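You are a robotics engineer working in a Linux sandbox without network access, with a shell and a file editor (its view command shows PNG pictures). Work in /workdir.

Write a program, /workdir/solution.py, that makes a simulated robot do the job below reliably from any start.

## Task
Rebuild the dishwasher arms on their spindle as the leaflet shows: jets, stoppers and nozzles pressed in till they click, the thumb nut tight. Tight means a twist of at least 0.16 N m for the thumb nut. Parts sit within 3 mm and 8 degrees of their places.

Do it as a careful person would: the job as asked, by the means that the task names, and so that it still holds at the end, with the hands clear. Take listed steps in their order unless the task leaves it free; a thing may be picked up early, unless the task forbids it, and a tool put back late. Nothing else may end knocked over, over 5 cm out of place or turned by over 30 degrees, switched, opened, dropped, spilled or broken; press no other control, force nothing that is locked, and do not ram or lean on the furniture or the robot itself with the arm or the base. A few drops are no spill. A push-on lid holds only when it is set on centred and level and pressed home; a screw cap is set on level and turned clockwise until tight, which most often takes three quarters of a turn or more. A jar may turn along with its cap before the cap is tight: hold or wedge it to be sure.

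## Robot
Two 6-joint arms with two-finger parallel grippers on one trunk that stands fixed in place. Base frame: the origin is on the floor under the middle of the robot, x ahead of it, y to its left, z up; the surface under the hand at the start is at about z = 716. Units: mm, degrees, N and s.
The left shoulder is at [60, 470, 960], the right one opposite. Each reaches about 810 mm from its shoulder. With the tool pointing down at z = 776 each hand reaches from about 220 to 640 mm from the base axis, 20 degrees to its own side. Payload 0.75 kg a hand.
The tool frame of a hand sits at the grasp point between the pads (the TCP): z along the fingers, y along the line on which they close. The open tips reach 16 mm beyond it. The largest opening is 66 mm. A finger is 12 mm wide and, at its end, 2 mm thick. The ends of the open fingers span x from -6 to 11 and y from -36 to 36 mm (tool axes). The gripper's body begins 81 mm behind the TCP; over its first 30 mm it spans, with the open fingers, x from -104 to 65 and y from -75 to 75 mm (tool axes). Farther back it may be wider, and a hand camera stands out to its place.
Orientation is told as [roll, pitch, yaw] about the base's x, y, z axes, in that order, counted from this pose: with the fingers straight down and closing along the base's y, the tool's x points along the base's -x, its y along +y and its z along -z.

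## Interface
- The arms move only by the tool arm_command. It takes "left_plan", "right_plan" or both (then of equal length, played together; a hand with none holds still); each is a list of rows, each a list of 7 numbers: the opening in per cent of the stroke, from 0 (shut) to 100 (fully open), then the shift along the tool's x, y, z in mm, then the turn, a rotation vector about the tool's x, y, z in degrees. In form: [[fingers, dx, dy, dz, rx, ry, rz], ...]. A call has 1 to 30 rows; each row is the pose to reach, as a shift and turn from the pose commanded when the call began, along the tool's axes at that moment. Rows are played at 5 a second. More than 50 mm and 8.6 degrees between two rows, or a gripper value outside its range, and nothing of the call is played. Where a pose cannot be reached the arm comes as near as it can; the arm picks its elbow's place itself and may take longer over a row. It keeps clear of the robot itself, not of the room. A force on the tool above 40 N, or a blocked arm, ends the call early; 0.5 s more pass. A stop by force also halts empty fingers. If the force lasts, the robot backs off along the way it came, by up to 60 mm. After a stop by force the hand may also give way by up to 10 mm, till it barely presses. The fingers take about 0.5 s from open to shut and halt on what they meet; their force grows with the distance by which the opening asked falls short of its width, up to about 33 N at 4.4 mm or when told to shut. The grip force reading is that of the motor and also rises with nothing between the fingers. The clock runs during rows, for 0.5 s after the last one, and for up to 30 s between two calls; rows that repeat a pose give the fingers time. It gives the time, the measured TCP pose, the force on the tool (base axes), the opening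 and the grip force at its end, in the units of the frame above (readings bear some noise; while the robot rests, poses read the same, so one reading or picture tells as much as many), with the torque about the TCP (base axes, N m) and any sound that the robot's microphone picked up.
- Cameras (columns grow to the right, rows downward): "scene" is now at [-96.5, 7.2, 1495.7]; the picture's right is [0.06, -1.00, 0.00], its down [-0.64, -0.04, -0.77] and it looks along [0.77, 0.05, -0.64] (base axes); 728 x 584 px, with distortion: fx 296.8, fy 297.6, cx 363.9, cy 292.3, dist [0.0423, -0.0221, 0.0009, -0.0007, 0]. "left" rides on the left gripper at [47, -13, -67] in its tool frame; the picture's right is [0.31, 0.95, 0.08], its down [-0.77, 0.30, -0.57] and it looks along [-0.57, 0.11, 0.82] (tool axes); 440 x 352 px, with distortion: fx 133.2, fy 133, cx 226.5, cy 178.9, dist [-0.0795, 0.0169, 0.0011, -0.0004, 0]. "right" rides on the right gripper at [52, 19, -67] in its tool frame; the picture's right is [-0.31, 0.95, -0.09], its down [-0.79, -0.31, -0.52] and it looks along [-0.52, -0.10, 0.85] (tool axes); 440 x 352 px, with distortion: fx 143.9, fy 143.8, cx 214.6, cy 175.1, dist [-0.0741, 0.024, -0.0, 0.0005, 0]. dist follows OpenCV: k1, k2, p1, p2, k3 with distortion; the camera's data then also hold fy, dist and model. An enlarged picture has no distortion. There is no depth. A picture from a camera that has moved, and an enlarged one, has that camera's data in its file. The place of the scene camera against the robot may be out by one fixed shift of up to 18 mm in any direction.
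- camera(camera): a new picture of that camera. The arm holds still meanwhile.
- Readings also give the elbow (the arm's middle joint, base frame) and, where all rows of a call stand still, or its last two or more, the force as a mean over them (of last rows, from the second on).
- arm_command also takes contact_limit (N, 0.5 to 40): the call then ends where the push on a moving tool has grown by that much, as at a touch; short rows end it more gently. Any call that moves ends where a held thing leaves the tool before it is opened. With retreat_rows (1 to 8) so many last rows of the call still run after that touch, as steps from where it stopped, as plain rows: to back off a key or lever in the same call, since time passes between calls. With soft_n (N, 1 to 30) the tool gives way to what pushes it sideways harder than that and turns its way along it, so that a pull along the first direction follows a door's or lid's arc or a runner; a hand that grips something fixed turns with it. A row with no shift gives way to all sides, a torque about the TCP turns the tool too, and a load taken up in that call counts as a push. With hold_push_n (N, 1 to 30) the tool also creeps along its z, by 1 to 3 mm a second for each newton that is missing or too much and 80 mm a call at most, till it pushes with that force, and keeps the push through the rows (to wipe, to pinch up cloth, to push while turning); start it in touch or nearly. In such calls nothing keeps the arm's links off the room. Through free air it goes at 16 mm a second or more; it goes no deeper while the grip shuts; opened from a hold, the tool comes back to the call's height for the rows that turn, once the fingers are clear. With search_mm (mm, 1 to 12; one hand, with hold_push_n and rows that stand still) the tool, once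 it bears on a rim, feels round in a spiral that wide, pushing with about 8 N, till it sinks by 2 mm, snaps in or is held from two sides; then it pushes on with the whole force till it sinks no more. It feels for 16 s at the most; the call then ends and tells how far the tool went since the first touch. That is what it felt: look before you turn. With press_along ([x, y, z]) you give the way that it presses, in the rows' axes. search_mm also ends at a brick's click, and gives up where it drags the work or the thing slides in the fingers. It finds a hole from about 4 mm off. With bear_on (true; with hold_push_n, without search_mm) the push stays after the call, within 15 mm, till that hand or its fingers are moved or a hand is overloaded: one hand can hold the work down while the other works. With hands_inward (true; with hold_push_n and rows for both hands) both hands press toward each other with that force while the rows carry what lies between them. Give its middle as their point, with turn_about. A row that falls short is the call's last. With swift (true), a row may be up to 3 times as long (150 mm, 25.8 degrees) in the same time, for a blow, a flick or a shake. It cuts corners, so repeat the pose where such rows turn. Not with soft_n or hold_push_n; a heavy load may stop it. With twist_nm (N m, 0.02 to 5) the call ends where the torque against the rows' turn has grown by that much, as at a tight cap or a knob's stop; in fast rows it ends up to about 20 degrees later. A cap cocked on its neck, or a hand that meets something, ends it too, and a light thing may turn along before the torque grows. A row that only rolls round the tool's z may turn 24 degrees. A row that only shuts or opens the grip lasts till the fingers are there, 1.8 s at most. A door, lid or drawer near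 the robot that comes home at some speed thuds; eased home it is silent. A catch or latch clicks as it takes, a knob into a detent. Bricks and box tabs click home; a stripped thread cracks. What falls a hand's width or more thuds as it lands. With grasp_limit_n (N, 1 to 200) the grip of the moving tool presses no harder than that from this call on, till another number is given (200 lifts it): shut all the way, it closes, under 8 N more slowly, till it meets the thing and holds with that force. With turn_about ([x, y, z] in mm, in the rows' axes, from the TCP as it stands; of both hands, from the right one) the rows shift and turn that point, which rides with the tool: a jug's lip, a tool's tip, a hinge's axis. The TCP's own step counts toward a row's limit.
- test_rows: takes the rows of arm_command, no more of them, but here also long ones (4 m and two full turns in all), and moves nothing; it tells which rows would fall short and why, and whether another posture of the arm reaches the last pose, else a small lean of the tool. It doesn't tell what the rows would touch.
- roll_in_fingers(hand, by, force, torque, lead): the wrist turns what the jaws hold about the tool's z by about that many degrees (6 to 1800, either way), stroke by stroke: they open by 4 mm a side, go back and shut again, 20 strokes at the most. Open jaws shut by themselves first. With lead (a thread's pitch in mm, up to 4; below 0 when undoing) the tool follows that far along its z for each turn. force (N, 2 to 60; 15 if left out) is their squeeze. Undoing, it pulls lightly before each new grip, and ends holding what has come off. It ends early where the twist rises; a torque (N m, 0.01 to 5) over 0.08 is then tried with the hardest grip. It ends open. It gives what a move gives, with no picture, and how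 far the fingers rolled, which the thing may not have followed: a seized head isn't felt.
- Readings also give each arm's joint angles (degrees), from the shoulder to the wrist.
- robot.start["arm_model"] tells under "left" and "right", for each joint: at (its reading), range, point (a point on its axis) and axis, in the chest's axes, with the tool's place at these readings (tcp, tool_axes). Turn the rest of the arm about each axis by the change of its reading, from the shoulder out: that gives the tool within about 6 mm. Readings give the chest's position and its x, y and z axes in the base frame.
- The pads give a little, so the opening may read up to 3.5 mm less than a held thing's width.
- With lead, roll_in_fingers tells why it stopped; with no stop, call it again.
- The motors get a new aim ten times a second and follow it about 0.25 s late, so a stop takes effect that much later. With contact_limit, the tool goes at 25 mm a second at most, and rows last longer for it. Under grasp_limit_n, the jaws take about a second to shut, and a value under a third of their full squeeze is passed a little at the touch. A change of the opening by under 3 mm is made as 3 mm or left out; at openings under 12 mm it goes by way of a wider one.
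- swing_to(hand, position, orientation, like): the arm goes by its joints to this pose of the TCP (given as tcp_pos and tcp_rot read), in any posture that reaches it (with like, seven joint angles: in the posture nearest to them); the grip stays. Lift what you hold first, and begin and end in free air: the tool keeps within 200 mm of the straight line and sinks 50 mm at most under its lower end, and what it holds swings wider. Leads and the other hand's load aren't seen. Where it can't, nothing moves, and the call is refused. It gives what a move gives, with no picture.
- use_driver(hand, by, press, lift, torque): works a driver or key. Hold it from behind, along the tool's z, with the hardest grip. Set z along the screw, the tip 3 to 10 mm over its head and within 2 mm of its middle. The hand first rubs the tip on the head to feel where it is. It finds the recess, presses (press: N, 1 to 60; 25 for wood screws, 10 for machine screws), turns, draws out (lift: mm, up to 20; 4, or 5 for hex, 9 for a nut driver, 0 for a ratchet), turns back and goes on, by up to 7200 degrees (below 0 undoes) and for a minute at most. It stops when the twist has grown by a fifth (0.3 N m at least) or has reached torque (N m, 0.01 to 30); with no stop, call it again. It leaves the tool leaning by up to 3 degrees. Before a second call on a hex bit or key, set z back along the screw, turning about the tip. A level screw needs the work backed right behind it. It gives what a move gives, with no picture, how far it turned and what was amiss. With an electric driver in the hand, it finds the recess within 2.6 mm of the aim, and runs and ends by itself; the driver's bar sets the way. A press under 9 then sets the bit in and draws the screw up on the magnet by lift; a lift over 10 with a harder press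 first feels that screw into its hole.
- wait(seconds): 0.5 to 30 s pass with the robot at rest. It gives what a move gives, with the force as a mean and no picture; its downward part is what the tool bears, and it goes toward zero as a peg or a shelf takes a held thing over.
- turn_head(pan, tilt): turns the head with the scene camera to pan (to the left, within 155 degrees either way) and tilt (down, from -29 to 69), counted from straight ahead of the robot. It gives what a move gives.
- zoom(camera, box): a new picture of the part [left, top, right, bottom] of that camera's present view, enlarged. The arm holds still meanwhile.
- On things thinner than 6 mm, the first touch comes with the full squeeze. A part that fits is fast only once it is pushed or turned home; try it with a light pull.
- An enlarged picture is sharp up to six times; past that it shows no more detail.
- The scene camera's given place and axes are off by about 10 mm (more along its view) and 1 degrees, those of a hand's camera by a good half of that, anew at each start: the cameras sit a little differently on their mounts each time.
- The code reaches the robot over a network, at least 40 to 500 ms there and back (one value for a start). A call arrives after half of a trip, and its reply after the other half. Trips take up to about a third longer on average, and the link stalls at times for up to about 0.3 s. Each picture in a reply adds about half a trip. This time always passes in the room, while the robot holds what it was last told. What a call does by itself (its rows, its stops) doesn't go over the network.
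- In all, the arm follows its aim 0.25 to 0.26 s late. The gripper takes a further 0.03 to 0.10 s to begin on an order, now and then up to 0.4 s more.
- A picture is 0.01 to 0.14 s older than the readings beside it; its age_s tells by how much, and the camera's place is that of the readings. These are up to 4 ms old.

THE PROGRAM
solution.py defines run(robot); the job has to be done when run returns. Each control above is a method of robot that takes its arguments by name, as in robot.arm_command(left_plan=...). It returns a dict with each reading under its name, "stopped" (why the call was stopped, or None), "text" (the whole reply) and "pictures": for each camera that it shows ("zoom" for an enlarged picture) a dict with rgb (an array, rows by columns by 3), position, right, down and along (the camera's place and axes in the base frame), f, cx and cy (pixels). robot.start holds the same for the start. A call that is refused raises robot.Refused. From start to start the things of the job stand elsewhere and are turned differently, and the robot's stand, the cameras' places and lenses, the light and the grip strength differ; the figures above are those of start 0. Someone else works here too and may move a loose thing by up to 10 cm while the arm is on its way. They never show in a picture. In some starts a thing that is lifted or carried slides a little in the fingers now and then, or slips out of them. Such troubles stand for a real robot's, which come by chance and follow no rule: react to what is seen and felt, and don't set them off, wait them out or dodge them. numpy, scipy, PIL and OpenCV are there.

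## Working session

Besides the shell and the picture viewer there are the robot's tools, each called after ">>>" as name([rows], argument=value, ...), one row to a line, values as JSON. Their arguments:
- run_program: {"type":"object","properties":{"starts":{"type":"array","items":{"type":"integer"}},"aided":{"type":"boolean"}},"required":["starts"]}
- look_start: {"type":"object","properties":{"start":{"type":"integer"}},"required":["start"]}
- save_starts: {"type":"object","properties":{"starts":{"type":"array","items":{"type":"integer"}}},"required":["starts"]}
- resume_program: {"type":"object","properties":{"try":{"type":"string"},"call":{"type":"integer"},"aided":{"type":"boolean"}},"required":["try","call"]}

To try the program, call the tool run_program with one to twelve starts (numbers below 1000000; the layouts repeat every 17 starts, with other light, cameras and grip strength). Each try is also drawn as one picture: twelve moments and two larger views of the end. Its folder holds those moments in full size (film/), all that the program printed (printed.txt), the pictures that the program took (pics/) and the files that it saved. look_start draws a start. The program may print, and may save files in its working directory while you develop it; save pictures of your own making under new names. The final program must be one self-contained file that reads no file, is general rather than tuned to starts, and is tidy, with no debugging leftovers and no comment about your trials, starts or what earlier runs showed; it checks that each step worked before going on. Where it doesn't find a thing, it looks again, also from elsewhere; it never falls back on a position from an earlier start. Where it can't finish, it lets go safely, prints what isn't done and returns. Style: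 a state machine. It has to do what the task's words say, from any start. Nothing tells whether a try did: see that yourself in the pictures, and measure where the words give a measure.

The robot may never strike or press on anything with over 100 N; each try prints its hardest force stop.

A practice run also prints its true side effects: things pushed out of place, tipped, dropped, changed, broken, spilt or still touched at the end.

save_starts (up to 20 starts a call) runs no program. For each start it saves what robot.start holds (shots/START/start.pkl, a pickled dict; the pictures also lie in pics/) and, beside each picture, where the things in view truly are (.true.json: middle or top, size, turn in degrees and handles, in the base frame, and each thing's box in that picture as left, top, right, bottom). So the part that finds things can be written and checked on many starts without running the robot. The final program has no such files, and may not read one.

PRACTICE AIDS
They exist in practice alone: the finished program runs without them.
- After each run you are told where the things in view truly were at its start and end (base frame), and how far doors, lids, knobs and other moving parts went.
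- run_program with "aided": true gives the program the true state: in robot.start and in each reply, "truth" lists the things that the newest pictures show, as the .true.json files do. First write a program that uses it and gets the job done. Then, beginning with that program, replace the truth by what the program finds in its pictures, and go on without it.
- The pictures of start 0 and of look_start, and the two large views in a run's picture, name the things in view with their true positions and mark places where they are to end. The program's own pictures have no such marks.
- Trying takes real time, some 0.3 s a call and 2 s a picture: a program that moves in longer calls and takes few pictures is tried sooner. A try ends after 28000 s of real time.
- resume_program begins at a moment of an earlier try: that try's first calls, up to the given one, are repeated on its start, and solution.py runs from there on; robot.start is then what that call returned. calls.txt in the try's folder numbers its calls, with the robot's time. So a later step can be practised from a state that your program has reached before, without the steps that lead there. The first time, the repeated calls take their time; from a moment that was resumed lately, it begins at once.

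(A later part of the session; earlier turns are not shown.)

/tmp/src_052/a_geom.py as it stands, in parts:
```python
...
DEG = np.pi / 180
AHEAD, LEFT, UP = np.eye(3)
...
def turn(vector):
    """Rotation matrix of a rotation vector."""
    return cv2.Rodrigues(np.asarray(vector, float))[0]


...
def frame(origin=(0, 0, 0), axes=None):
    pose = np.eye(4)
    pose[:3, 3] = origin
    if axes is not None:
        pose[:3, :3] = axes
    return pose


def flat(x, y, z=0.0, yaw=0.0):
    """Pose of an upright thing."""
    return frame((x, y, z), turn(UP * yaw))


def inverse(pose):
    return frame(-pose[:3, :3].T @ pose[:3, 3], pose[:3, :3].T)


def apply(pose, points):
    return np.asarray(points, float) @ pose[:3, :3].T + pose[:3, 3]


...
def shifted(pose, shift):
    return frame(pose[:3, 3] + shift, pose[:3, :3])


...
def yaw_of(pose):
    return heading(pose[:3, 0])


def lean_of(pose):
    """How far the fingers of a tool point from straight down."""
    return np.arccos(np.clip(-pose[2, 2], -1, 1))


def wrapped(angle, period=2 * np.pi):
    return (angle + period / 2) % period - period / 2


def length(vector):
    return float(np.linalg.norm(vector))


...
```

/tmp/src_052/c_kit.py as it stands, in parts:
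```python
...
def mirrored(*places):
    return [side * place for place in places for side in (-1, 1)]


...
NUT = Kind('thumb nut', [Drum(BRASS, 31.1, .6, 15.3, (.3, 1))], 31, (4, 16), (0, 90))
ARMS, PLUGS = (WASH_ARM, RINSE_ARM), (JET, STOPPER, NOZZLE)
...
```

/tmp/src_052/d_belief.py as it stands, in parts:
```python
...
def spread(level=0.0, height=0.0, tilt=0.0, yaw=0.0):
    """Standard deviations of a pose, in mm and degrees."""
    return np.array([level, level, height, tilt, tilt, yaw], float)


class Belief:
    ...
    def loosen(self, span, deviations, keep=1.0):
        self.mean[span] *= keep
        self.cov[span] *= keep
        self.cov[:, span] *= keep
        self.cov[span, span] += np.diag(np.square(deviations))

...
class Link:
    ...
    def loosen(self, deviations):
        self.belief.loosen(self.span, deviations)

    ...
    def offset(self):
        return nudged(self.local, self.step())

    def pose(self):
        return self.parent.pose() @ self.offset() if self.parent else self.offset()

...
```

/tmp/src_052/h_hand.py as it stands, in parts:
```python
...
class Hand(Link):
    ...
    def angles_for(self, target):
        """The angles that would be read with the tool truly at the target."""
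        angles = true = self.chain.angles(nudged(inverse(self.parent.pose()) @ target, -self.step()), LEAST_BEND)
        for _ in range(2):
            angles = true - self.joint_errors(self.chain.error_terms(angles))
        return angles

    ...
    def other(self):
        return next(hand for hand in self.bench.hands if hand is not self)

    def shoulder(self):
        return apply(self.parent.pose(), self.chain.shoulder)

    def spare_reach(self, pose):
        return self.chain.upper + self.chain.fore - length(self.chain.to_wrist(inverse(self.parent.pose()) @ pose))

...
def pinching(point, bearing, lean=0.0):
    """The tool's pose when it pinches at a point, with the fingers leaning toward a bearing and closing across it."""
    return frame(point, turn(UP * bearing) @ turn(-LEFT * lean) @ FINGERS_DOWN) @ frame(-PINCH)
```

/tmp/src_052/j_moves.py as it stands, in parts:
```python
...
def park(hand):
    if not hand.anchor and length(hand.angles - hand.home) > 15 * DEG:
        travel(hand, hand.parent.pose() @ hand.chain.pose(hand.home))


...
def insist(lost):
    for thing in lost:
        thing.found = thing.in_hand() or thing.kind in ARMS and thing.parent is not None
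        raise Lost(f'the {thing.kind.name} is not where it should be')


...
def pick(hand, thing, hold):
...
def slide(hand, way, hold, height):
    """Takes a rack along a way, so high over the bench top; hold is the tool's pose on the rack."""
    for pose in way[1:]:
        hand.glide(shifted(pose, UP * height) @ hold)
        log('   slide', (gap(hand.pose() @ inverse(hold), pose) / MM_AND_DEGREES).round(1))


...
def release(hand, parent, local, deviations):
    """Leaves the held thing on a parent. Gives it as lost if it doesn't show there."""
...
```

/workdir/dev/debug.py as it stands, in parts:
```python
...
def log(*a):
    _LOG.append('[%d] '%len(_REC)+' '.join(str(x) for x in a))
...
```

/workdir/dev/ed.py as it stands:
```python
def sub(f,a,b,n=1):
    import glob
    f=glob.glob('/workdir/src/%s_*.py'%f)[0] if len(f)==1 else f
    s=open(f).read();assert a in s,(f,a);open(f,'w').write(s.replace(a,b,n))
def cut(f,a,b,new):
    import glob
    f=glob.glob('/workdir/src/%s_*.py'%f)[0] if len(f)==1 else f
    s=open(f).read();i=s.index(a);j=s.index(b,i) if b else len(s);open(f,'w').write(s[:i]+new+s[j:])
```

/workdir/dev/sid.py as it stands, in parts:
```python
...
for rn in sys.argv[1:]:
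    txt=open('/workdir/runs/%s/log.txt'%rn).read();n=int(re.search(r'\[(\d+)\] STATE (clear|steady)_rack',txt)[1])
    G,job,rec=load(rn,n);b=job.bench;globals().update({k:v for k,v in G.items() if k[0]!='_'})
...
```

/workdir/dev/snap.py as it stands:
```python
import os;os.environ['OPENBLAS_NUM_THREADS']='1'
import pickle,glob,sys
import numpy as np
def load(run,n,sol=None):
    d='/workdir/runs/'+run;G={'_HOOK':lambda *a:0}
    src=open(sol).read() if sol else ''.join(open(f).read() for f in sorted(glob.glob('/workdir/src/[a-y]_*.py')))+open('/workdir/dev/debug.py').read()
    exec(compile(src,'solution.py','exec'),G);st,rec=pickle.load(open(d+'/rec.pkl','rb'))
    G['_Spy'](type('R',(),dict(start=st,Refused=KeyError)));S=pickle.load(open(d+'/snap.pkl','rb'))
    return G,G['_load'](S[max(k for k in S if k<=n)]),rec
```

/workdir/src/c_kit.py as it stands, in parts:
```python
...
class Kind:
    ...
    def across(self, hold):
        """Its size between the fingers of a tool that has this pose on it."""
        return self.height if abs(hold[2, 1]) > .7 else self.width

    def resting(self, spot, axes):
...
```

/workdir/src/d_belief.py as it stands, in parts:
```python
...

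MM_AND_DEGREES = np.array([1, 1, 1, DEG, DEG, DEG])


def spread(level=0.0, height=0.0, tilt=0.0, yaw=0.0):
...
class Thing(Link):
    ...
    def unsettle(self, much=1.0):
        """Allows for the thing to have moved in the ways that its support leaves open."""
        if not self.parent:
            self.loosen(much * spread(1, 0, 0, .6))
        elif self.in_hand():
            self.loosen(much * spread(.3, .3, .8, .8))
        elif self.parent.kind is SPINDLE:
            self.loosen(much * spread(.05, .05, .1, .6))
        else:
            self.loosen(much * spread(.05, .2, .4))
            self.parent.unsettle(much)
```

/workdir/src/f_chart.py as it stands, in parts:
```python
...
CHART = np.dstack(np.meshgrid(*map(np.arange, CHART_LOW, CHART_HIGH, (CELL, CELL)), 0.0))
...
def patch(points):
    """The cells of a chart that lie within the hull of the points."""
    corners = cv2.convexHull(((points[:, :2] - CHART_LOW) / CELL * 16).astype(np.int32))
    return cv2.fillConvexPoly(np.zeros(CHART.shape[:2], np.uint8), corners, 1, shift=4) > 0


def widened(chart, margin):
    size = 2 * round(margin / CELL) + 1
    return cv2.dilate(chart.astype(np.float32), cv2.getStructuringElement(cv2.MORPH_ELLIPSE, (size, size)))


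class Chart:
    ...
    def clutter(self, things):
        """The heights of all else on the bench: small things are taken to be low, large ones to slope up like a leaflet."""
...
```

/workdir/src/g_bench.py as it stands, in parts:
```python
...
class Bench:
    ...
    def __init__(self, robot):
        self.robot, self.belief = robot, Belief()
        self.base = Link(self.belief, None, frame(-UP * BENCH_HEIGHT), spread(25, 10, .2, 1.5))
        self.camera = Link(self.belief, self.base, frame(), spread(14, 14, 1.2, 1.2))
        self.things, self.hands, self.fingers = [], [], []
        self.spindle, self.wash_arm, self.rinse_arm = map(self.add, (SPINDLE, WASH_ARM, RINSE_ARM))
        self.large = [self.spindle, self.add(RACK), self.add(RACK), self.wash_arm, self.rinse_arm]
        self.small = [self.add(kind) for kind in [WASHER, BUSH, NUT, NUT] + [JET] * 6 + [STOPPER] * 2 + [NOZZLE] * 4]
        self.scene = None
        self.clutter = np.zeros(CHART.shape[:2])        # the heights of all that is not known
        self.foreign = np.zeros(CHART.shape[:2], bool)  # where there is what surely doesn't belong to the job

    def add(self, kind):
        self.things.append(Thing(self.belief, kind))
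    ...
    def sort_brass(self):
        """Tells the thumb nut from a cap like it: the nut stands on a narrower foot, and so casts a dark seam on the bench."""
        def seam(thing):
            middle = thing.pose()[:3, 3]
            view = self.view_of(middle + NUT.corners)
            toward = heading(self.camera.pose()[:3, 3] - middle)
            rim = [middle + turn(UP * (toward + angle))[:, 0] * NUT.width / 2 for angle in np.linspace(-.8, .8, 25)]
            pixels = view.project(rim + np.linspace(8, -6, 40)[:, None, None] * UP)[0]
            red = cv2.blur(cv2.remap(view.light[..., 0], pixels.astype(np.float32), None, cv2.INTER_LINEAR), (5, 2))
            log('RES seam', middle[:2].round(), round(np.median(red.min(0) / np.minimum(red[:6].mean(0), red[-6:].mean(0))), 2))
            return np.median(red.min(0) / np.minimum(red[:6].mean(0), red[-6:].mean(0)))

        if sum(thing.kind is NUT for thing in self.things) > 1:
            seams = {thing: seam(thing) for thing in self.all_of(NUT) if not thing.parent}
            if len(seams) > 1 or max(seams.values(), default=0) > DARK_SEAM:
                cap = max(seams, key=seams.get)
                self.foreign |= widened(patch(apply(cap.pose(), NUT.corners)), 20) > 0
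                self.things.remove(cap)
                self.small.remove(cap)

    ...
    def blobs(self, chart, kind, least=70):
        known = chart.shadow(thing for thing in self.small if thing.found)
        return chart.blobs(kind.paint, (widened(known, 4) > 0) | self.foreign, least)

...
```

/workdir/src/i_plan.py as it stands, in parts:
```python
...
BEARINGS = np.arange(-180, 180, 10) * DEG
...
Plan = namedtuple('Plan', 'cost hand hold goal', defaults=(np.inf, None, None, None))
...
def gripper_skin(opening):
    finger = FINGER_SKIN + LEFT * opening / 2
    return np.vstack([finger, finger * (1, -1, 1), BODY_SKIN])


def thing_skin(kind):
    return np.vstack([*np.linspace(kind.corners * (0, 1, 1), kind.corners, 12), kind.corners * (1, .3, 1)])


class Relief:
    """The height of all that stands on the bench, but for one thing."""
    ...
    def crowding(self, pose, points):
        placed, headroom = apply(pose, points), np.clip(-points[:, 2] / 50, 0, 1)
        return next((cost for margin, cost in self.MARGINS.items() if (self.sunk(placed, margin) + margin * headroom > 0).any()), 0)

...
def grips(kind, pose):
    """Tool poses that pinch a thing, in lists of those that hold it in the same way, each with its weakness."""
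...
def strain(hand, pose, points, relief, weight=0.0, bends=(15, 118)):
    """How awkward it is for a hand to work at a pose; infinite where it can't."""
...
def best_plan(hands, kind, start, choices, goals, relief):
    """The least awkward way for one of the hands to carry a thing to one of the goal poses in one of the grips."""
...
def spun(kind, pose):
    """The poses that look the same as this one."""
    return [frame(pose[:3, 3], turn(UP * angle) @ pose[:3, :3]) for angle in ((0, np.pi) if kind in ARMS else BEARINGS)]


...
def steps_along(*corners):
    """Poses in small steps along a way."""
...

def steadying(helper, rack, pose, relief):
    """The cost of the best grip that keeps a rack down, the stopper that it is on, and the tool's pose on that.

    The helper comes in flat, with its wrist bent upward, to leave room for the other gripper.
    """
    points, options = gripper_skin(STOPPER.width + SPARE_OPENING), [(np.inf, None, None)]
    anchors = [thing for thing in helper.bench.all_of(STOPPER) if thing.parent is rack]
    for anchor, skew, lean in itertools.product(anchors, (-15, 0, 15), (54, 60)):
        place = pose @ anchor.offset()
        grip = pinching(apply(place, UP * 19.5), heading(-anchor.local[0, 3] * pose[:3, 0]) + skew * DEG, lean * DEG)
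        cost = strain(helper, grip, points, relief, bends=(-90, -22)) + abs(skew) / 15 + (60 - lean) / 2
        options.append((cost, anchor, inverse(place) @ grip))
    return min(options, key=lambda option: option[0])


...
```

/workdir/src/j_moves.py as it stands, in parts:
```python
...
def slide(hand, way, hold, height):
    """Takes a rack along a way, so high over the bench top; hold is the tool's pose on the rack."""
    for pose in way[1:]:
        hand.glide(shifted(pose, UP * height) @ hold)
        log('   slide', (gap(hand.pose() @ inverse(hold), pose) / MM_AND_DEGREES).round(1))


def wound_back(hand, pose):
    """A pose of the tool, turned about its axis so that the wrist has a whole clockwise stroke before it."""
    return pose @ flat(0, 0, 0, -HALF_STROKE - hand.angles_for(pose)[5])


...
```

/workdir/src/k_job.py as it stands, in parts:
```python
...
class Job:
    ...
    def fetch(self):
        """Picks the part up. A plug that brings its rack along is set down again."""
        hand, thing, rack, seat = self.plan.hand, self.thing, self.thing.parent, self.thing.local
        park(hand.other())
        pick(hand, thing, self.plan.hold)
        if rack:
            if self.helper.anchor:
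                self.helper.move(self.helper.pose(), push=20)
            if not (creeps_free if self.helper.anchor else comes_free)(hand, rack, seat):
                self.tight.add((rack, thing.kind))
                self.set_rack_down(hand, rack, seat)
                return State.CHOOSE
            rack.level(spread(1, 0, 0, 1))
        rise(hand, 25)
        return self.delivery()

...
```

View /workdir/pics/m.png

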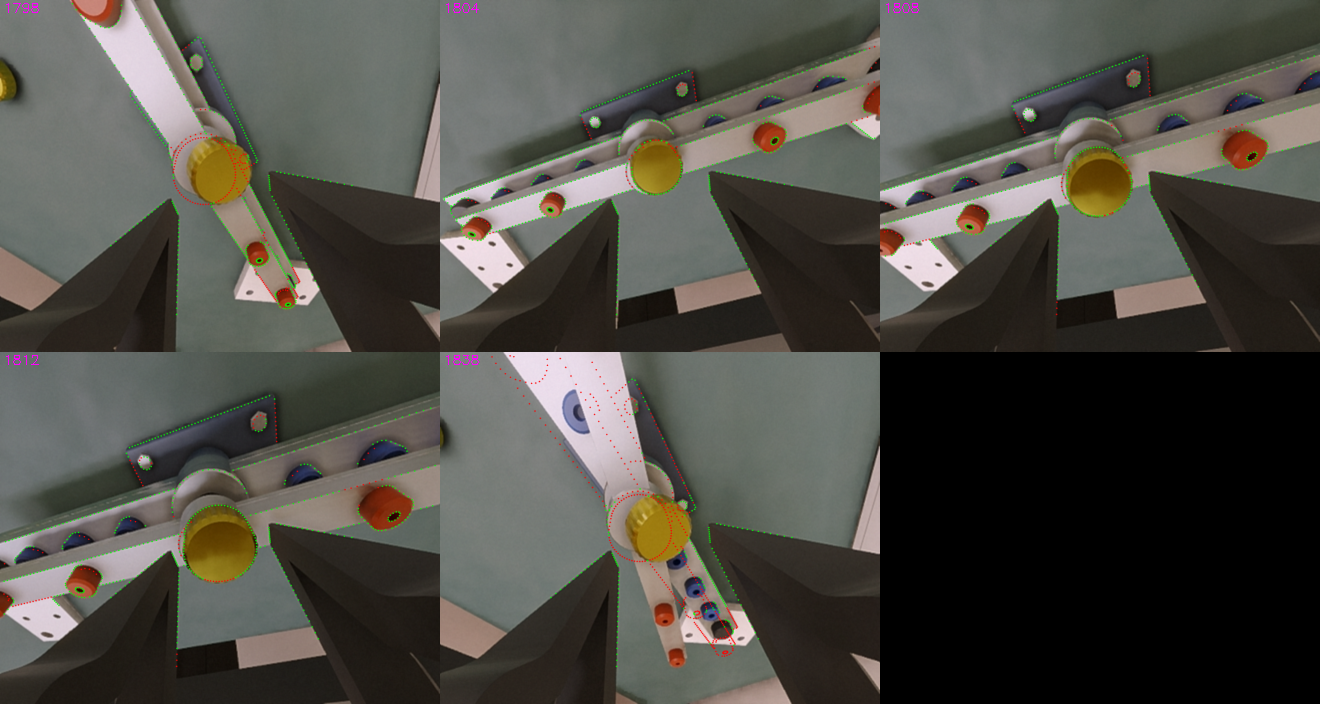

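```bash
cd /workdir/dev && cat > reach.py <<'E'
import sys,glob,os
from snap import *
def last_choose(run):
    return [int(l[1:l.index(']')]) for l in open('/workdir/runs/%s/log.txt'%run) if 'STATE choose' in l]
for run in sys.argv[1:]:
    n=last_choose(run)[1]
    G,job,rec=load(run,n);globals().update({k:v for k,v in G.items() if not k.startswith('_') and k not in('run','load','rec')})
    b=job.bench;out=[]
    for arm,z in (b.wash_arm,41),(b.rinse_arm,83):
        st=arm.pose();rel=Relief(b,arm);goals=spun(arm.kind,b.spindle.pose()@frame((0,0,z)))
        d=[round(length((st[:3,3]-h.shoulder())[:2])) for h in job.hands]
        p=best_plan(job.hands,arm.kind,st,grips(arm.kind,st),goals,rel)
        out.append('%s %s yaw %d d %s cost %.0f %s'%(arm.kind.name[:4],st[:2,3].round().astype(int),wrapped(yaw_of(st),np.pi)/DEG,d,p.cost,p.hand and (p.hand.name[0],round(lean_of(st@p.hold)/DEG),round(p.hand.angles_for(st@p.hold)[1]/DEG),round(p.hand.spare_reach(shifted(st@p.hold,UP*45))))))
    print(run[4:],'L%d'%(int(run[9:])%17),' | '.join(out),flush=True)
E
ls ../runs | grep '^05[0-3]' | xargs -P 8 -n 3 python3 reach.py 2>&1 | sort -t L -k2 -n
```

```text
                                            ~~~~^^^^^^^^^^^^^^^^^^^^^^^^^^^^^^^^
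                      ~~~~~~^^^^^^^
                      ~~~~~~^^^^^^^
                      ~~~~~~^^^^^^^
                      ~~~~~~^^^^^^^
                      ~~~~~~^^^^^^^
                      ~~~~~~^^^^^^^
                      ~~~~~~^^^^^^^
                   ~~~~~~~~~~^^^^^^^^^^^^^^^^^^^^^^^^^^^^^^^^^^^^^^^^^^^^^^^^^^^^^^^^^^^^^^^
                   ~~~~~~~~~~^^^^^^^^^^^^^^^^^^^^^^^^^^^^^^^^^^^^^^^^^^^^^^^^^^^^^^^^^^^^^^^
                   ~~~~~~~~~~^^^^^^^^^^^^^^^^^^^^^^^^^^^^^^^^^^^^^^^^^^^^^^^^^^^^^^^^^^^^^^^
                   ~~~~~~~~~~^^^^^^^^^^^^^^^^^^^^^^^^^^^^^^^^^^^^^^^^^^^^^^^^^^^^^^^^^^^^^^^
                   ~~~~~~~~~~^^^^^^^^^^^^^^^^^^^^^^^^^^^^^^^^^^^^^^^^^^^^^^^^^^^^^^^^^^^^^^^
                   ~~~~~~~~~~^^^^^^^^^^^^^^^^^^^^^^^^^^^^^^^^^^^^^^^^^^^^^^^^^^^^^^^^^^^^^^^
                   ~~~~~~~~~~^^^^^^^^^^^^^^^^^^^^^^^^^^^^^^^^^^^^^^^^^^^^^^^^^^^^^^^^^^^^^^^
      ~~~~~~~~~~~^^^^^
    n=last_choose(run)[1]
    return [int(l[1:l.index(']')]) for l in open('/workdir/runs/%s/log.txt'%run) if 'STATE choose' in l]
    self.heights = np.maximum(bench.clutter, patch(bench.deck()) * bench.deck()[:, 2].max())
    self.heights = np.maximum(bench.clutter, patch(bench.deck()) * bench.deck()[:, 2].max())
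    self.heights = np.maximum(bench.clutter, patch(bench.deck()) * bench.deck()[:, 2].max())
    self.heights = np.maximum(bench.clutter, patch(bench.deck()) * bench.deck()[:, 2].max())
    self.heights = np.maximum(bench.clutter, patch(bench.deck()) * bench.deck()[:, 2].max())
    self.heights = np.maximum(bench.clutter, patch(bench.deck()) * bench.deck()[:, 2].max())
    self.heights = np.maximum(bench.clutter, patch(bench.deck()) * bench.deck()[:, 2].max())
    st=arm.pose();rel=Relief(b,arm);goals=spun(arm.kind,b.spindle.pose()@frame((0,0,z)))
    st=arm.pose();rel=Relief(b,arm);goals=spun(arm.kind,b.spindle.pose()@frame((0,0,z)))
    st=arm.pose();rel=Relief(b,arm);goals=spun(arm.kind,b.spindle.pose()@frame((0,0,z)))
    st=arm.pose();rel=Relief(b,arm);goals=spun(arm.kind,b.spindle.pose()@frame((0,0,z)))
    st=arm.pose();rel=Relief(b,arm);goals=spun(arm.kind,b.spindle.pose()@frame((0,0,z)))
    st=arm.pose();rel=Relief(b,arm);goals=spun(arm.kind,b.spindle.pose()@frame((0,0,z)))
    st=arm.pose();rel=Relief(b,arm);goals=spun(arm.kind,b.spindle.pose()@frame((0,0,z)))
  File "/workdir/dev/reach.py", line 10, in <module>
  File "/workdir/dev/reach.py", line 10, in <module>
  File "/workdir/dev/reach.py", line 10, in <module>
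  File "/workdir/dev/reach.py", line 10, in <module>
  File "/workdir/dev/reach.py", line 10, in <module>
  File "/workdir/dev/reach.py", line 10, in <module>
  File "/workdir/dev/reach.py", line 10, in <module>
  File "/workdir/dev/reach.py", line 4, in last_choose
  File "/workdir/dev/reach.py", line 6, in <module>
  File "solution.py", line 1261, in __init__
  File "solution.py", line 1261, in __init__
  File "solution.py", line 1261, in __init__
  File "solution.py", line 1261, in __init__
  File "solution.py", line 1261, in __init__
  File "solution.py", line 1261, in __init__
  File "solution.py", line 1261, in __init__
FileNotFoundError: [Errno 2] No such file or directory: '/workdir/runs/051_start2/log.txt'
Traceback (most recent call last):
Traceback (most recent call last):
Traceback (most recent call last):
Traceback (most recent call last):
Traceback (most recent call last):
Traceback (most recent call last):
Traceback (most recent call last):
Traceback (most recent call last):
ValueError: operands could not be broadcast together with shapes (570,360) (555,360) 
ValueError: operands could not be broadcast together with shapes (570,360) (555,360) 
ValueError: operands could not be broadcast together with shapes (570,360) (555,360) 
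ValueError: operands could not be broadcast together with shapes (570,360) (555,360) 
ValueError: operands could not be broadcast together with shapes (570,360) (555,360) 
ValueError: operands could not be broadcast together with shapes (570,360) (555,360) 
ValueError: operands could not be broadcast together with shapes (570,360) (555,360) 
start35 L1 wash [537 -85] yaw -72 d [612, 739] cost 22 ('r', 40, -17, 57) | rins [611 -83] yaw -82 d [671, 788] cost 39 ('r', 40, -13, 37)
start20 L3 wash [475 -88] yaw 80 d [564, 707] cost 6 ('r', 15, -24, 70) | rins [555 -65] yaw -88 d [641, 739] cost 18 ('r', 25, -16, 38)
start22 L5 wash [ 614 -181] yaw -88 d [637, 837] cost 28 ('r', 40, -14, 43) | rins [ 550 -171] yaw -84 d [587, 790] cost 14 ('r', 25, -22, 62)
start23 L6 wash [ 574 -158] yaw 81 d [587, 808] cost 7 ('r', 15, -22, 59) | rins [ 638 -164] yaw 86 d [640, 852] cost 23 ('r', 40, -15, 49)
start24 L7 wash [ 558 -178] yaw 79 d [584, 804] cost 10 ('r', 20, -22, 62) | rins [ 615 -220] yaw 77 d [615, 872] cost 9 ('r', 20, -19, 52)
start26 L9 wash [ 484 -204] yaw 76 d [510, 787] cost 3 ('r', 5, -26, 77) | rins [ 552 -231] yaw 82 d [556, 847] cost 2 ('r', 5, -23, 63)
start30 L13 wash [ 528 -171] yaw -86 d [578, 816] cost 11 ('r', 20, -25, 67) | rins [ 599 -175] yaw -82 d [640, 862] cost 28 ('r', 35, -13, 30)
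start31 L14 wash [ 526 -174] yaw -83 d [555, 790] cost 7 ('r', 15, -23, 61) | rins [ 629 -202] yaw -86 d [633, 874] cost 21 ('r', 25, -15, 32)
start33 L16 wash [ 557 -108] yaw -86 d [612, 758] cost 15 ('r', 30, -22, 65) | rins [607 -57] yaw -88 d [683, 756] cost inf None
```

```bash
cd /workdir/dev && sed -i 's/    b=job.bench;out=\[\]/    b=job.bench;out=[];b.clutter=b.clutter[-555:]/' reach.py && ls ../runs/05[0-3]*/log.txt | cut -d/ -f3 | xargs -P 8 -n 1 python3 reach.py 2>/dev/null | sort -t L -k2 -n; grep -h 'PLAN rinse' ../runs/053_start33/log.txt
```

```text
start17 L0 wash [572 -98] yaw 79 d [638, 769] cost 26 ('r', 40, -13, 44) | rins [ 648 -125] yaw 82 d [688, 840] cost inf None
start1 L1 wash [483 -99] yaw -85 d [556, 700] cost 4 ('r', 10, -31, 74) | rins [483 -98] yaw -86 d [557, 699] cost 2 ('r', 10, -35, 69)
start35 L1 wash [537 -85] yaw -72 d [612, 739] cost 22 ('r', 40, -17, 57) | rins [611 -83] yaw -82 d [671, 788] cost 39 ('r', 40, -13, 37)
start2 L2 wash [ 605 -251] yaw 86 d [607, 873] cost 14 ('r', 30, -20, 60) | rins [ 544 -215] yaw 82 d [568, 807] cost 8 ('r', 5, -21, 51)
start20 L3 wash [475 -88] yaw 80 d [564, 707] cost 6 ('r', 15, -24, 70) | rins [555 -65] yaw -88 d [641, 739] cost 18 ('r', 25, -16, 38)
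start3 L3 wash [480 -69] yaw 81 d [567, 699] cost 7 ('r', 15, -23, 66) | rins [559 -44] yaw -87 d [644, 730] cost 19 ('r', 25, -15, 35)
start4 L4 wash [ 550 -145] yaw 79 d [594, 777] cost 20 ('r', 35, -20, 67) | rins [ 608 -189] yaw 88 d [622, 847] cost 13 ('r', 25, -18, 50)
start4 L4 wash [ 562 -157] yaw 77 d [597, 777] cost 20 ('r', 35, -20, 63) | rins [ 619 -202] yaw 86 d [626, 846] cost 15 ('r', 25, -18, 46)
start22 L5 wash [ 614 -181] yaw -88 d [637, 837] cost 28 ('r', 40, -14, 43) | rins [ 550 -171] yaw -84 d [587, 790] cost 14 ('r', 25, -22, 62)
start23 L6 wash [ 574 -158] yaw 81 d [587, 808] cost 7 ('r', 15, -22, 59) | rins [ 638 -164] yaw 86 d [640, 852] cost 23 ('r', 40, -15, 49)
start6 L6 wash [ 550 -163] yaw 81 d [576, 807] cost 6 ('r', 15, -24, 69) | rins [ 614 -169] yaw 86 d [629, 852] cost 19 ('r', 35, -16, 53)
start6 L6 wash [ 552 -160] yaw 81 d [579, 809] cost 6 ('r', 15, -23, 66) | rins [ 615 -167] yaw 86 d [632, 853] cost 21 ('r', 35, -16, 49)
start24 L7 wash [ 558 -178] yaw 79 d [584, 804] cost 10 ('r', 20, -22, 62) | rins [ 615 -220] yaw 77 d [615, 872] cost 9 ('r', 20, -19, 52)
start7 L7 wash [ 555 -177] yaw 79 d [576, 806] cost 8 ('r', 20, -22, 62) | rins [ 612 -219] yaw 77 d [607, 874] cost 8 ('r', 20, -21, 59)
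start8 L8 wash [ 571 -144] yaw -87 d [608, 783] cost 17 ('r', 30, -23, 66) | rins [ 630 -175] yaw 85 d [642, 845] cost 22 ('r', 25, -16, 35)
start26 L9 wash [ 484 -204] yaw 76 d [510, 787] cost 3 ('r', 5, -26, 77) | rins [ 552 -231] yaw 82 d [556, 847] cost 2 ('r', 5, -23, 63)
start9 L9 wash [ 471 -191] yaw 78 d [503, 787] cost 3 ('r', 10, -25, 66) | rins [ 540 -216] yaw 85 d [549, 847] cost 2 ('r', 5, -25, 70)
start9 L9 wash [ 472 -187] yaw 78 d [503, 788] cost 3 ('r', 10, -25, 66) | rins [ 540 -212] yaw 84 d [549, 848] cost 2 ('r', 5, -25, 70)
start10 L10 wash [ 546 -192] yaw 80 d [584, 825] cost 9 ('r', 20, -28, 67) | rins [ 615 -152] yaw 80 d [663, 838] cost 26 ('r', 35, -20, 44)
start10 L10 wash [ 549 -193] yaw 81 d [566, 810] cost 6 ('r', 15, -25, 71) | rins [ 617 -152] yaw 81 d [645, 820] cost 18 ('r', 25, -15, 37)
start11 L11 wash [ 582 -210] yaw 79 d [574, 874] cost 4 ('r', 10, -22, 59) | rins [ 517 -170] yaw 86 d [537, 803] cost 2 ('r', 0, -24, 66)
start11 L11 wash [ 583 -204] yaw 80 d [577, 874] cost 5 ('r', 15, -24, 70) | rins [ 518 -164] yaw 87 d [540, 803] cost 3 ('r', 0, -23, 63)
start12 L12 wash [ 517 -160] yaw 72 d [580, 785] cost 13 ('r', 20, -22, 62) | rins [ 573 -227] yaw 89 d [597, 872] cost 7 ('r', 20, -21, 60)
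start13 L13 wash [ 564 -185] yaw -83 d [581, 817] cost 11 ('r', 20, -24, 64) | rins [ 635 -185] yaw -79 d [643, 863] cost 31 ('r', 30, -13, 26)
start30 L13 wash [ 528 -171] yaw -86 d [578, 816] cost 11 ('r', 20, -25, 67) | rins [ 599 -175] yaw -82 d [640, 862] cost 28 ('r', 35, -13, 30)
start14 L14 wash [ 549 -168] yaw -80 d [557, 788] cost 10 ('r', 15, -24, 64) | rins [ 653 -190] yaw -83 d [635, 872] cost 22 ('r', 25, -14, 29)
start31 L14 wash [ 526 -174] yaw -83 d [555, 790] cost 7 ('r', 15, -23, 61) | rins [ 629 -202] yaw -86 d [633, 874] cost 21 ('r', 25, -15, 32)
start15 L15 wash [ 575 -169] yaw 75 d [576, 808] cost 10 ('r', 20, -24, 70) | rins [ 646 -176] yaw 80 d [634, 860] cost 14 ('r', 25, -18, 47)
start15 L15 wash [ 575 -169] yaw 75 d [578, 808] cost 10 ('r', 20, -24, 66) | rins [ 647 -176] yaw 80 d [638, 860] cost 15 ('r', 25, -18, 43)
start33 L16 wash [ 557 -108] yaw -86 d [612, 758] cost 15 ('r', 30, -22, 65) | rins [607 -57] yaw -88 d [683, 756] cost inf None
[1157] PLAN rinse arm (0, 0, 83) 37.8 ('right', 40)
```

```bash
cd /workdir/dev && cat > reach2.py <<'E'
import sys,glob,os
from snap import *
run=sys.argv[1]
n=[int(l[1:l.index(']')]) for l in open('/workdir/runs/%s/log.txt'%run) if 'PLAN rinse' in l][0]
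G,job,rec=load(run,n);globals().update({k:v for k,v in G.items() if not k.startswith('_') and k not in('run','load','rec')})
b=job.bench;arm=b.rinse_arm;h=job.puller
st=arm.pose();rel=Relief(b,arm);goals=spun(arm.kind,b.spindle.pose()@frame((0,0,83)))
print(st[:2,3],yaw_of(st)/DEG,h.shoulder(),h.chain.upper,h.chain.fore,h.chain.hand)
pts=gripper_skin(47);rows={}
for w,(g,) in grips(arm.kind,st):
    a=h.angles_for(g)/DEG;sp=h.spare_reach(shifted(g,UP*45));k=round(lean_of(g)/DEG)
    if abs(a[5])<160 and (k not in rows or sp>rows[k][0]):
        hold=inverse(st)@g
        rows[k]=(sp,a.round(),round(w,1),rel.crowding(g,pts),[(round(strain(h,q@hold,pts,rel),1),(h.angles_for(q@hold)/DEG).round()) for q in goals])
for k,v in rows.items():print(k,*v)
E
python3 reach2.py 053_start17; python3 reach2.py 053_start33; grep -h 'PLAN rinse' ../runs/*_start0/log.txt | tail -3
```

```text
[ 649.07 -123.59] -96.98829380169144 [  49.49 -465.9   245.34] 305.85975544356927 299.9437447255735 199.7172501312794
0 -82.67494754026711 [ 32.  -9.  22.  -5.  75. 152.] 0.1 0.7 [(np.float64(8.9), array([ 41., -28.,  45.,  -5.,  72., 152.])), (np.float64(3.4), array([ 41., -27.,  43.,  -5.,  73., -28.]))]
5 -66.06032121756004 [ 32.  -9.  22.  -3.  71. 157.] 12.5 0 [(np.float64(7.5), array([ 40., -33.,  53.,  -3.,  64., 157.])), (inf, array([ 42., -23.,  33.,  -7.,  83., -21.]))]
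10 -50.99207549682444 [ 31.  -8.  22.   0.  66. 149.] 0.0 0 [(np.float64(6.3), array([ 39., -35.,  59.,   1.,  56., 148.])), (inf, array([ 43., -16.,  22.,  -9.,  92., -26.]))]
15 -35.68569638685358 [ 30.  -8.  22.   4.  62. 147.] 1.1 0 [(np.float64(6.4), array([ 38., -38.,  65.,   5.,  49., 144.])), (inf, array([ 43., -16.,  22., -11.,  96., -25.]))]
20 -20.85551377181946 [ 29.  -8.  22.   7.  58. 145.] 4.5 0 [(np.float64(6.5), array([ 37., -40.,  70.,  10.,  43., 139.])), (inf, array([ 44., -15.,  22., -13., 100., -25.]))]
25 -6.6062135926584915 [ 28.  -7.  22.  11.  53. 141.] 4.5 0 [(np.float64(6.7), array([ 36., -42.,  75.,  17.,  37., 132.])), (inf, array([ 45., -15.,  22., -15., 104., -25.]))]
30 6.85414582848 [ 28.  -6.  22.  16.  49. 138.] 12.5 0 [(np.float64(7.1), array([ 34., -44.,  79.,  26.,  32., 123.])), (inf, array([ 45., -14.,  22., -17., 108., -24.]))]
35 19.39608786682652 [ 27.  -9.  30.  23.  41. 130.] 12.5 0 [(np.float64(7.6), array([ 33., -44.,  83.,  39.,  28., 110.])), (inf, array([ 46., -13.,  22., -19., 112., -25.]))]
40 30.82125373781537 [ 26. -11.  37.  33.  35. 120.] 12.5 0 [(np.float64(8.3), array([ 32., -45.,  86.,  54.,  25.,  94.])), (inf, array([ 46., -12.,  22., -21., 116., -25.]))]
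45 30.757790818613785 [ 24. -10.  36.  45.  37. 104.] 12.5 0 [(np.float64(9.2), array([ 30., -43.,  86.,  66.,  31.,  77.])), (inf, array([ 48., -11.,  22., -26., 118., -30.]))]
50 38.48524973471115 [ 23. -10.  40.  57.  35.  92.] 12.5 3 [(np.float64(10.8), array([ 28., -42.,  89.,  79.,  33.,  64.])), (inf, array([ 48., -10.,  22., -29., 121., -31.]))]
[608.01 -56.47] -88.58263910783116 [  66.85 -472.6   234.95] 305.86416919933583 300.00914986046666 199.812512120738
0 -75.22990008309489 [ 37. -10.  22.   2.  77. 145.] 0.1 0 [(np.float64(7.5), array([ 41., -31.,  48.,   2.,  72., 146.])), (np.float64(2.5), array([ 41., -30.,  46.,   2.,  73., -34.]))]
5 -58.835752950169535 [ 36. -10.  22.   4.  73. 150.] 12.5 0 [(np.float64(6.6), array([ 40., -35.,  55.,   4.,  65., 150.])), (np.float64(6.0), array([ 42., -26.,  36.,  -0.,  83., -27.]))]
10 -43.68366215480091 [ 35.  -9.  22.   7.  68. 142.] 0.0 0 [(np.float64(5.9), array([ 39., -37.,  61.,   8.,  57., 141.])), (inf, array([ 43., -20.,  27.,  -3.,  91., -32.]))]
15 -28.46189838547457 [ 34.  -9.  22.  11.  64. 140.] 1.1 0 [(np.float64(6.0), array([ 38., -40.,  66.,  12.,  51., 137.])), (inf, array([ 44., -17.,  22.,  -5.,  98., -32.]))]
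20 -13.693316461668132 [ 33.  -9.  22.  14.  60. 138.] 4.5 0 [(np.float64(6.2), array([ 37., -42.,  71.,  18.,  45., 132.])), (inf, array([ 44., -17.,  22.,  -7., 102., -31.]))]
25 0.5713724292236293 [ 32.  -8.  22.  18.  56. 134.] 4.5 0 [(np.float64(6.4), array([ 36., -44.,  76.,  25.,  39., 125.])), (inf, array([ 45., -16.,  22.,  -9., 106., -31.]))]
30 14.002021426866577 [ 31.  -8.  24.  23.  51. 130.] 12.5 0.7 [(np.float64(6.9), array([ 34., -46.,  80.,  33.,  34., 116.])), (inf, array([ 46., -15.,  22., -11., 110., -31.]))]
35 26.612475877414113 [ 31. -12.  33.  31.  43. 122.] 12.5 0.7 [(np.float64(7.5), array([ 33., -46.,  84.,  45.,  30., 104.])), (inf, array([ 46., -14.,  22., -13., 113., -31.]))]
40 38.13587613802463 [ 30. -14.  39.  41.  37. 112.] 12.5 0.7 [(np.float64(8.3), array([ 32., -47.,  87.,  59.,  28.,  89.])), (inf, array([ 47., -13.,  22., -15., 117., -31.]))]
45 38.01871482785111 [ 28. -12.  39.  52.  40.  97.] 12.5 3 [(np.float64(9.4), array([ 29., -45.,  87.,  70.,  34.,  73.])), (inf, array([ 49., -12.,  22., -21., 119., -37.]))]
50 45.87879628564144 [ 27. -13.  42.  63.  38.  86.] 12.5 3 [(inf, array([ 28., -44.,  89.,  82.,  35.,  61.])), (inf, array([ 49., -11.,  22., -23., 122., -38.]))]
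[923] PLAN rinse arm (0, 0, 83) 38.8 ('right', 40)
```

```bash
cd /workdir && for r in runs/05[23]_*; do awk -v r=${r#runs/} '/PLAN (wash|rinse) arm/{on=1;printf "\n%s %s %s |",r,$3,$NF} /STATE choose/{on=0} on&&/ held /{s=$0;sub(/.*\] \[/,"[",s);gsub(/ +/," ",s);printf " %s",s} on&&/TROUBLE/{printf " !"}' $r/log.txt; done | cut -c1-200
```

```text
052_start10 wash 10) | [-0.17 -0. -0.98] [-0.16 0. -0.99]
052_start10 rinse 25) | [-0.4 0.01 -0.91] [-0.41 0.02 -0.91]
052_start11 wash 10) | [-0.17 0. -0.99] [-0.15 0.02 -0.99]
052_start11 rinse 25) | [ 0.42 -0. -0.91] [ 0.42 0.05 -0.91]
052_start13 wash 20) | [-0.33 0.01 -0.94] [-0.33 0.01 -0.95]
052_start14 wash 10) | [ 0.17 -0.01 -0.98] [ 0.17 -0.02 -0.98]
052_start14 rinse 25) | [-0.42 0. -0.91] [-0.43 -0.02 -0.9 ]
052_start15 wash 15) | [ 0.25 -0. -0.97] [ 0.25 -0.07 -0.96]
052_start15 rinse 25) | [-0.41 0.01 -0.91] [-0.42 -0.01 -0.91]
052_start2 wash 30) | [ 0.5 -0. -0.87] [170] arm_ r 6 [ 0 39 10 -50] -> [613.2, -216.5, 777.3] F [11 3 0] w 0.0 stopped in row 6 (right hand): the held thing left the tool; the commanded pose is now t
052_start2 wash 30) | [ 0.5 -0. -0.87] [ 0.48 -0.02 -0.88]
052_start2 rinse 20) | [ 0.34 -0.01 -0.94] [ 0.34 -0.04 -0.94]
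052_start4 wash 35) | [ 0.57 -0.01 -0.82] [ 0.56 -0.05 -0.83]
052_start4 rinse 25) | [-0.42 0. -0.91] [-0.42 -0. -0.91]
052_start6 wash 15) | [-0.25 0.01 -0.97] [-0.23 0.03 -0.97]
052_start8 wash 30) | [ 0.5 -0. -0.86] [ 0.47 -0.01 -0.88]
052_start8 rinse 25) | [-0.43 0.01 -0.9 ] [-0.43 0.02 -0.9 ]
052_start9 wash 10) | [ 0.19 0. -0.98] [ 0.22 0.02 -0.98] ! [ 0.06 0.03 -1. ]
052_start9 rinse 5) | [-0.06 0.02 -1. ] [-0.04 0.03 -1. ]
053_start17 wash 40) | [ 0.64 -0. -0.77] [ 0.62 -0. -0.78]
053_start17 rinse None | !
053_start17 rinse None | !
053_start17 rinse None | !
053_start17 rinse None | !
053_start17 rinse None | !
053_start17 rinse None | !
053_start17 rinse None | !
053_start17 rinse None | !
053_start17 rinse None | !
053_start17 rinse None | !
053_start17 rinse None | !
053_start17 rinse None | !
053_start20 wash 15) | [ 0.26 -0.01 -0.97] [ 0.25 -0.05 -0.97]
053_start20 rinse 35) | [ 0.57 -0.01 -0.82] [ 0.57 0.02 -0.82]
053_start22 wash 40) | [ 0.64 -0.02 -0.77] [ 0.63 0. -0.78]
053_start22 rinse 25) | [ 0.42 -0.01 -0.91] [ 0.4 0.08 -0.91] ! [ 0.39 0.1 -0.92] ! [ 0.41 0.09 -0.91] ! ! !
053_start23 wash 15) | [-0.26 0.01 -0.97] [-0.24 0.03 -0.97]
053_start23 rinse 35) | [ 0.57 -0.01 -0.82] [ 0.55 0.06 -0.83]
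053_start24 wash 30) | [ 0.5 -0.01 -0.87] [ 0.47 -0.01 -0.88]
053_start24 rinse 20) | [-0.33 0.01 -0.94] [-0.33 -0.01 -0.94]
053_start26 wash 10) | [ 0.18 -0. -0.98] [ 0.21 0.03 -0.98]
053_start26 rinse 5) | [-0.08 0.01 -1. ] [-0.06 0.04 -1. ]
053_start30 wash 20) | [-0.33 0.01 -0.94] [-0.32 0.02 -0.95]
053_start30 rinse 30) | [-0.49 0.01 -0.87] [-0.49 0.01 -0.87]
053_start31 wash 15) | [ 0.26 -0.01 -0.97] [ 0.27 -0.08 -0.96] ! [ 0.27 -0.1 -0.96]
053_start31 rinse 25) | [-0.42 0.01 -0.91] [-0.42 0. -0.91]
053_start33 wash 30) | [ 0.49 -0.01 -0.87] [ 0.46 -0.01 -0.89]
053_start33 rinse 40) | [ 0.63 -0.01 -0.78] [ 0.6 0.02 -0.8 ]
053_start35 wash 40) | [ 0.64 -0.01 -0.77] ! [ 0.63 -0. -0.78]
053_start35 rinse None | !
053_start35 rinse None | !
053_start35 rinse None | !
053_start35 rinse 40) | [ 0.64 -0.01 -0.77] [ 0.64 0.02 -0.77] ! [ 0.65 0.06 -0.75] ! [ 0.67 0.07 -0.74] ! [ 0.71 0.06 -0.7 ]
053_start35 rinse None | !
053_start35 rinse None | !
053_start35 rinse None | !
053_start35 rinse 40) | [ 0.64 -0.01 -0.77] [ 0.64 0.02 -0.77]
```

```bash
cd /workdir && rm -rf /tmp/src_053 && cp -r src /tmp/src_053 && cd dev && python3 - <<'E'
from ed import *
# cap mask
sub('g',"""        self.foreign = np.zeros(CHART.shape[:2], bool)  # where there is what surely doesn't belong to the job
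""","""        self.foreign = np.zeros(CHART.shape[:2], bool)  # where there is what surely doesn't belong to the job
        self.cap = np.zeros(CHART.shape[:2], bool)      # where the brass cap is
""")
sub('g',"self.foreign |= widened(patch(apply(cap.pose(), NUT.corners)), 20) > 0","self.cap = widened(patch(apply(cap.pose(), NUT.corners)), 20) > 0")
sub('g',"(widened(known, 4) > 0) | self.foreign, least)","(widened(known, 4) > 0) | self.foreign | self.cap, least)")
# in-hand prior
sub('d',"""            self.loosen(much * spread(.3, .3, .8, .8))
""","""            self.loosen(much * (ARM_PLAY if self.kind in ARMS else spread(.3, .3, .8, .8)))
""")
sub('d',"""MM_AND_DEGREES = np.array([1, 1, 1, DEG, DEG, DEG])
""","""MM_AND_DEGREES = np.array([1, 1, 1, DEG, DEG, DEG])
ARM_PLAY = np.array([.3, .3, .3, .1, .8, .3])   # a held spray arm turns mostly about the line on which the fingers close
""")
# draw near
sub('c',"""        return self.height if abs(hold[2, 1]) > .7 else self.width
""","""        if self in ARMS and abs(hold[0, 3]) > self.width:
            return 2 * self.solids[0].high[1]
        return self.height if abs(hold[2, 1]) > .7 else self.width
""")
sub('i','''def steadying(helper, rack, pose, relief):''','''def drawing_near(hands, kind, start, relief):
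    """A plan that slides a spray arm over the bench by its bar, so that its hub gets nearer to a shoulder."""
    def distance(pose):
        return min(length(pose[:3, 3] - hand.shoulder()) for hand in hands)

    end, _, top = kind.solids[0].high
    holds = [frame((x, 0, top - 5 + abs(roll) / 10), turn(AHEAD * roll * DEG)) @ pinching((0, 0, 0), bearing, lean * DEG)
             for x in mirrored(end - 12, end - 40, end - 70) for roll in (-20, -10, 0, 10, 20)
             for bearing in (0, np.pi) for lean in (-35, -20, 0, 20, 35)]
    choices, points = [(abs(hold[0, 3]) / 50, [start @ hold]) for hold in holds], thing_skin(kind) + UP
    goals = [shifted(start, turn(UP * bearing)[:, 0] * far) for bearing in BEARINGS for far in (50, 80)]
    plans = (best_plan(hands, kind, start, choices, [goal], relief) for goal in sorted(goals, key=distance)
             if distance(goal) < distance(start) - 15
             and all(relief.crowding(pose, points) < 3 for pose in steps_along(start, goal)[1:]))
    return next((plan for plan in plans if plan.hand), Plan())


def steadying(helper, rack, pose, relief):''')
sub('j','''def wound_back(hand, pose):''','''def shove(hand, thing, hold, way):
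    """Grips a large thing, slides it along a way on the bench top and leaves it there."""
    park(hand.other())
    pick(hand, thing, hold)
    slide(hand, way, inverse(thing.offset()), 0)
    insist(release(hand, None, flat(*thing.pose()[:2, 3], 0, yaw_of(thing.pose())), spread(3, 0, 0, 3)))


def wound_back(hand, pose):''')
sub('j','"""Takes a rack along a way, so high over the bench top; hold is the tool\'s pose on the rack."""','"""Takes a thing along a way, so high over the bench top; hold is the tool\'s pose on the thing."""')
sub('k',"""        park(hand.other())
        pick(hand, rack, hold)
        slide(hand, way, inverse(rack.offset()), 0)
        insist(release(hand, None, flat(*rack.pose()[:2, 3], 0, yaw_of(rack.pose())), spread(3, 0, 0, 3)))
""","""        shove(hand, rack, hold, way)
""")
E
cat > reach3.py <<'E'
import sys,glob,os,time
from snap import *
run=sys.argv[1]
n=[int(l[1:l.index(']')]) for l in open('/workdir/runs/%s/log.txt'%run) if 'PLAN rinse' in l][0]
G,job,rec=load(run,n);globals().update({k:v for k,v in G.items() if not k.startswith('_') and k not in('run','load','rec')})
b=job.bench;arm=b.rinse_arm;h=job.puller;b.clutter=b.clutter[-555:]
st=arm.pose();rel=Relief(b,arm);goals=spun(arm.kind,b.spindle.pose()@frame((0,0,83)))
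c0=best_plan(job.hands,arm.kind,st,grips(arm.kind,st),goals,rel).cost
t=time.time();p=drawing_near(job.hands,arm.kind,st,rel);t=time.time()-t
if p.hand:
    c1=best_plan(job.hands,arm.kind,p.goal,grips(arm.kind,p.goal),goals,rel)
    print(run,n,'cost %.0f -> %.0f'%(c0,c1.cost),'drag %.1f'%p.cost,(p.goal-st)[:2,3].round(),'hold x %.0f'%p.hold[0,3],p.hold[:3,2],(p.hand.angles_for(st@p.hold)/DEG).round(),'%.1fs'%t)
else:print(run,n,c0,'none')
E
ls ../runs/05[23]*/log.txt | cut -d/ -f3 | xargs -P 8 -n 1 python3 reach3.py 2>/dev/null | sort
```

```text
052_start10 1257 cost 15 -> 5 drag 6.2 [-69. -40.] hold x 112 [-0.    0.17 -0.98] [ 25. -24.  53.  -8.  51. -53.] 0.5s
052_start11 994 cost 10 -> 6 drag 4.8 [-14. -79.] hold x 82 [-0.   -0.17 -0.98] [ 20. -27.  60.   8.  66. -66.] 0.9s
052_start14 1134 cost 24 -> 2 drag 7.3 [-69. -40.] hold x 112 [-0.    0.34 -0.94] [ 17. -25.  56.  -5.  41. -73.] 0.4s
052_start15 1155 cost 11 -> 1 drag 5.0 [-69. -40.] hold x 112 [-0.    0.17 -0.98] [ 21. -26.  57.  -6.  50. -51.] 0.6s
052_start2 1240 cost 8 -> inf drag 11.2 [-27. -75.] hold x 149 [-0.34 -0.16 -0.93] [  8. -29.  66.  29.  60.  88.] 1.0s
052_start4 1165 cost 14 -> 10 drag 9.3 [-69. -40.] hold x 140 [-0.    0.17 -0.98] [ 17. -24.  54.  -5.  52. -70.] 0.6s
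052_start8 954 cost 17 -> 6 drag 9.4 [-51. -61.] hold x 140 [-0.    0.17 -0.98] [ 17. -25.  54.  -2.  53. -61.] 0.6s
052_start9 1128 cost 1 -> 1 drag 4.6 [-69. -40.] hold x 82 [ 0. -0. -1.] [ 18. -31.  66.   4.  56. -62.] 1.0s
053_start17 1035 cost inf -> 14 drag 28.0 [-69. -40.] hold x 151 [-0.57  0.   -0.82] [ 11. -13.  39.  35.  59.  87.] 0.5s
053_start20 1101 cost 18 -> 3 drag 7.3 [-61. -51.] hold x 140 [-0.    0.17 -0.98] [ 28. -24.  54.  -5.  52. -64.] 0.6s
053_start22 1074 cost 13 -> 2 drag 6.6 [-14. -79.] hold x 82 [ 0.    0.17 -0.98] [ 27. -28.  61.  -6.  49. -69.] 0.8s
053_start23 1188 cost 18 -> 2 drag 7.2 [-69. -40.] hold x 140 [-0.    0.17 -0.98] [ 18. -23.  52.  -4.  51. -68.] 0.5s
053_start24 1075 cost 10 -> 2 drag 4.9 [-69. -40.] hold x 82 [ 0.    0.17 -0.98] [ 21. -24.  53.  -5.  52. -55.] 0.6s
053_start26 1122 cost 1 -> 1 drag 5.2 [-69. -40.] hold x 82 [ 0. -0. -1.] [ 18. -31.  66.   3.  56. -62.] 1.0s
053_start30 1096 cost 31 -> 5 drag 11.8 [-69. -40.] hold x 121 [-0.34  0.32 -0.88] [ 10. -22.  52.  30.  45.  73.] 0.4s
053_start31 1137 cost 24 -> 2 drag 7.9 [-75. -27.] hold x 112 [-0.    0.34 -0.94] [ 17. -25.  56.  -5.  41. -72.] 0.5s
053_start33 1157 cost 38 -> 38 drag 28.9 [-69. -40.] hold x -147 [ 0.57  0.14 -0.81] [-28. -12.  35. -37.  46.  84.] 0.7s
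053_start35 1193 cost inf -> 9 drag 11.2 [-61. -51.] hold x 149 [-0.34  0.32 -0.88] [ 18. -22.  55.  24.  38.  81.] 0.1s
```

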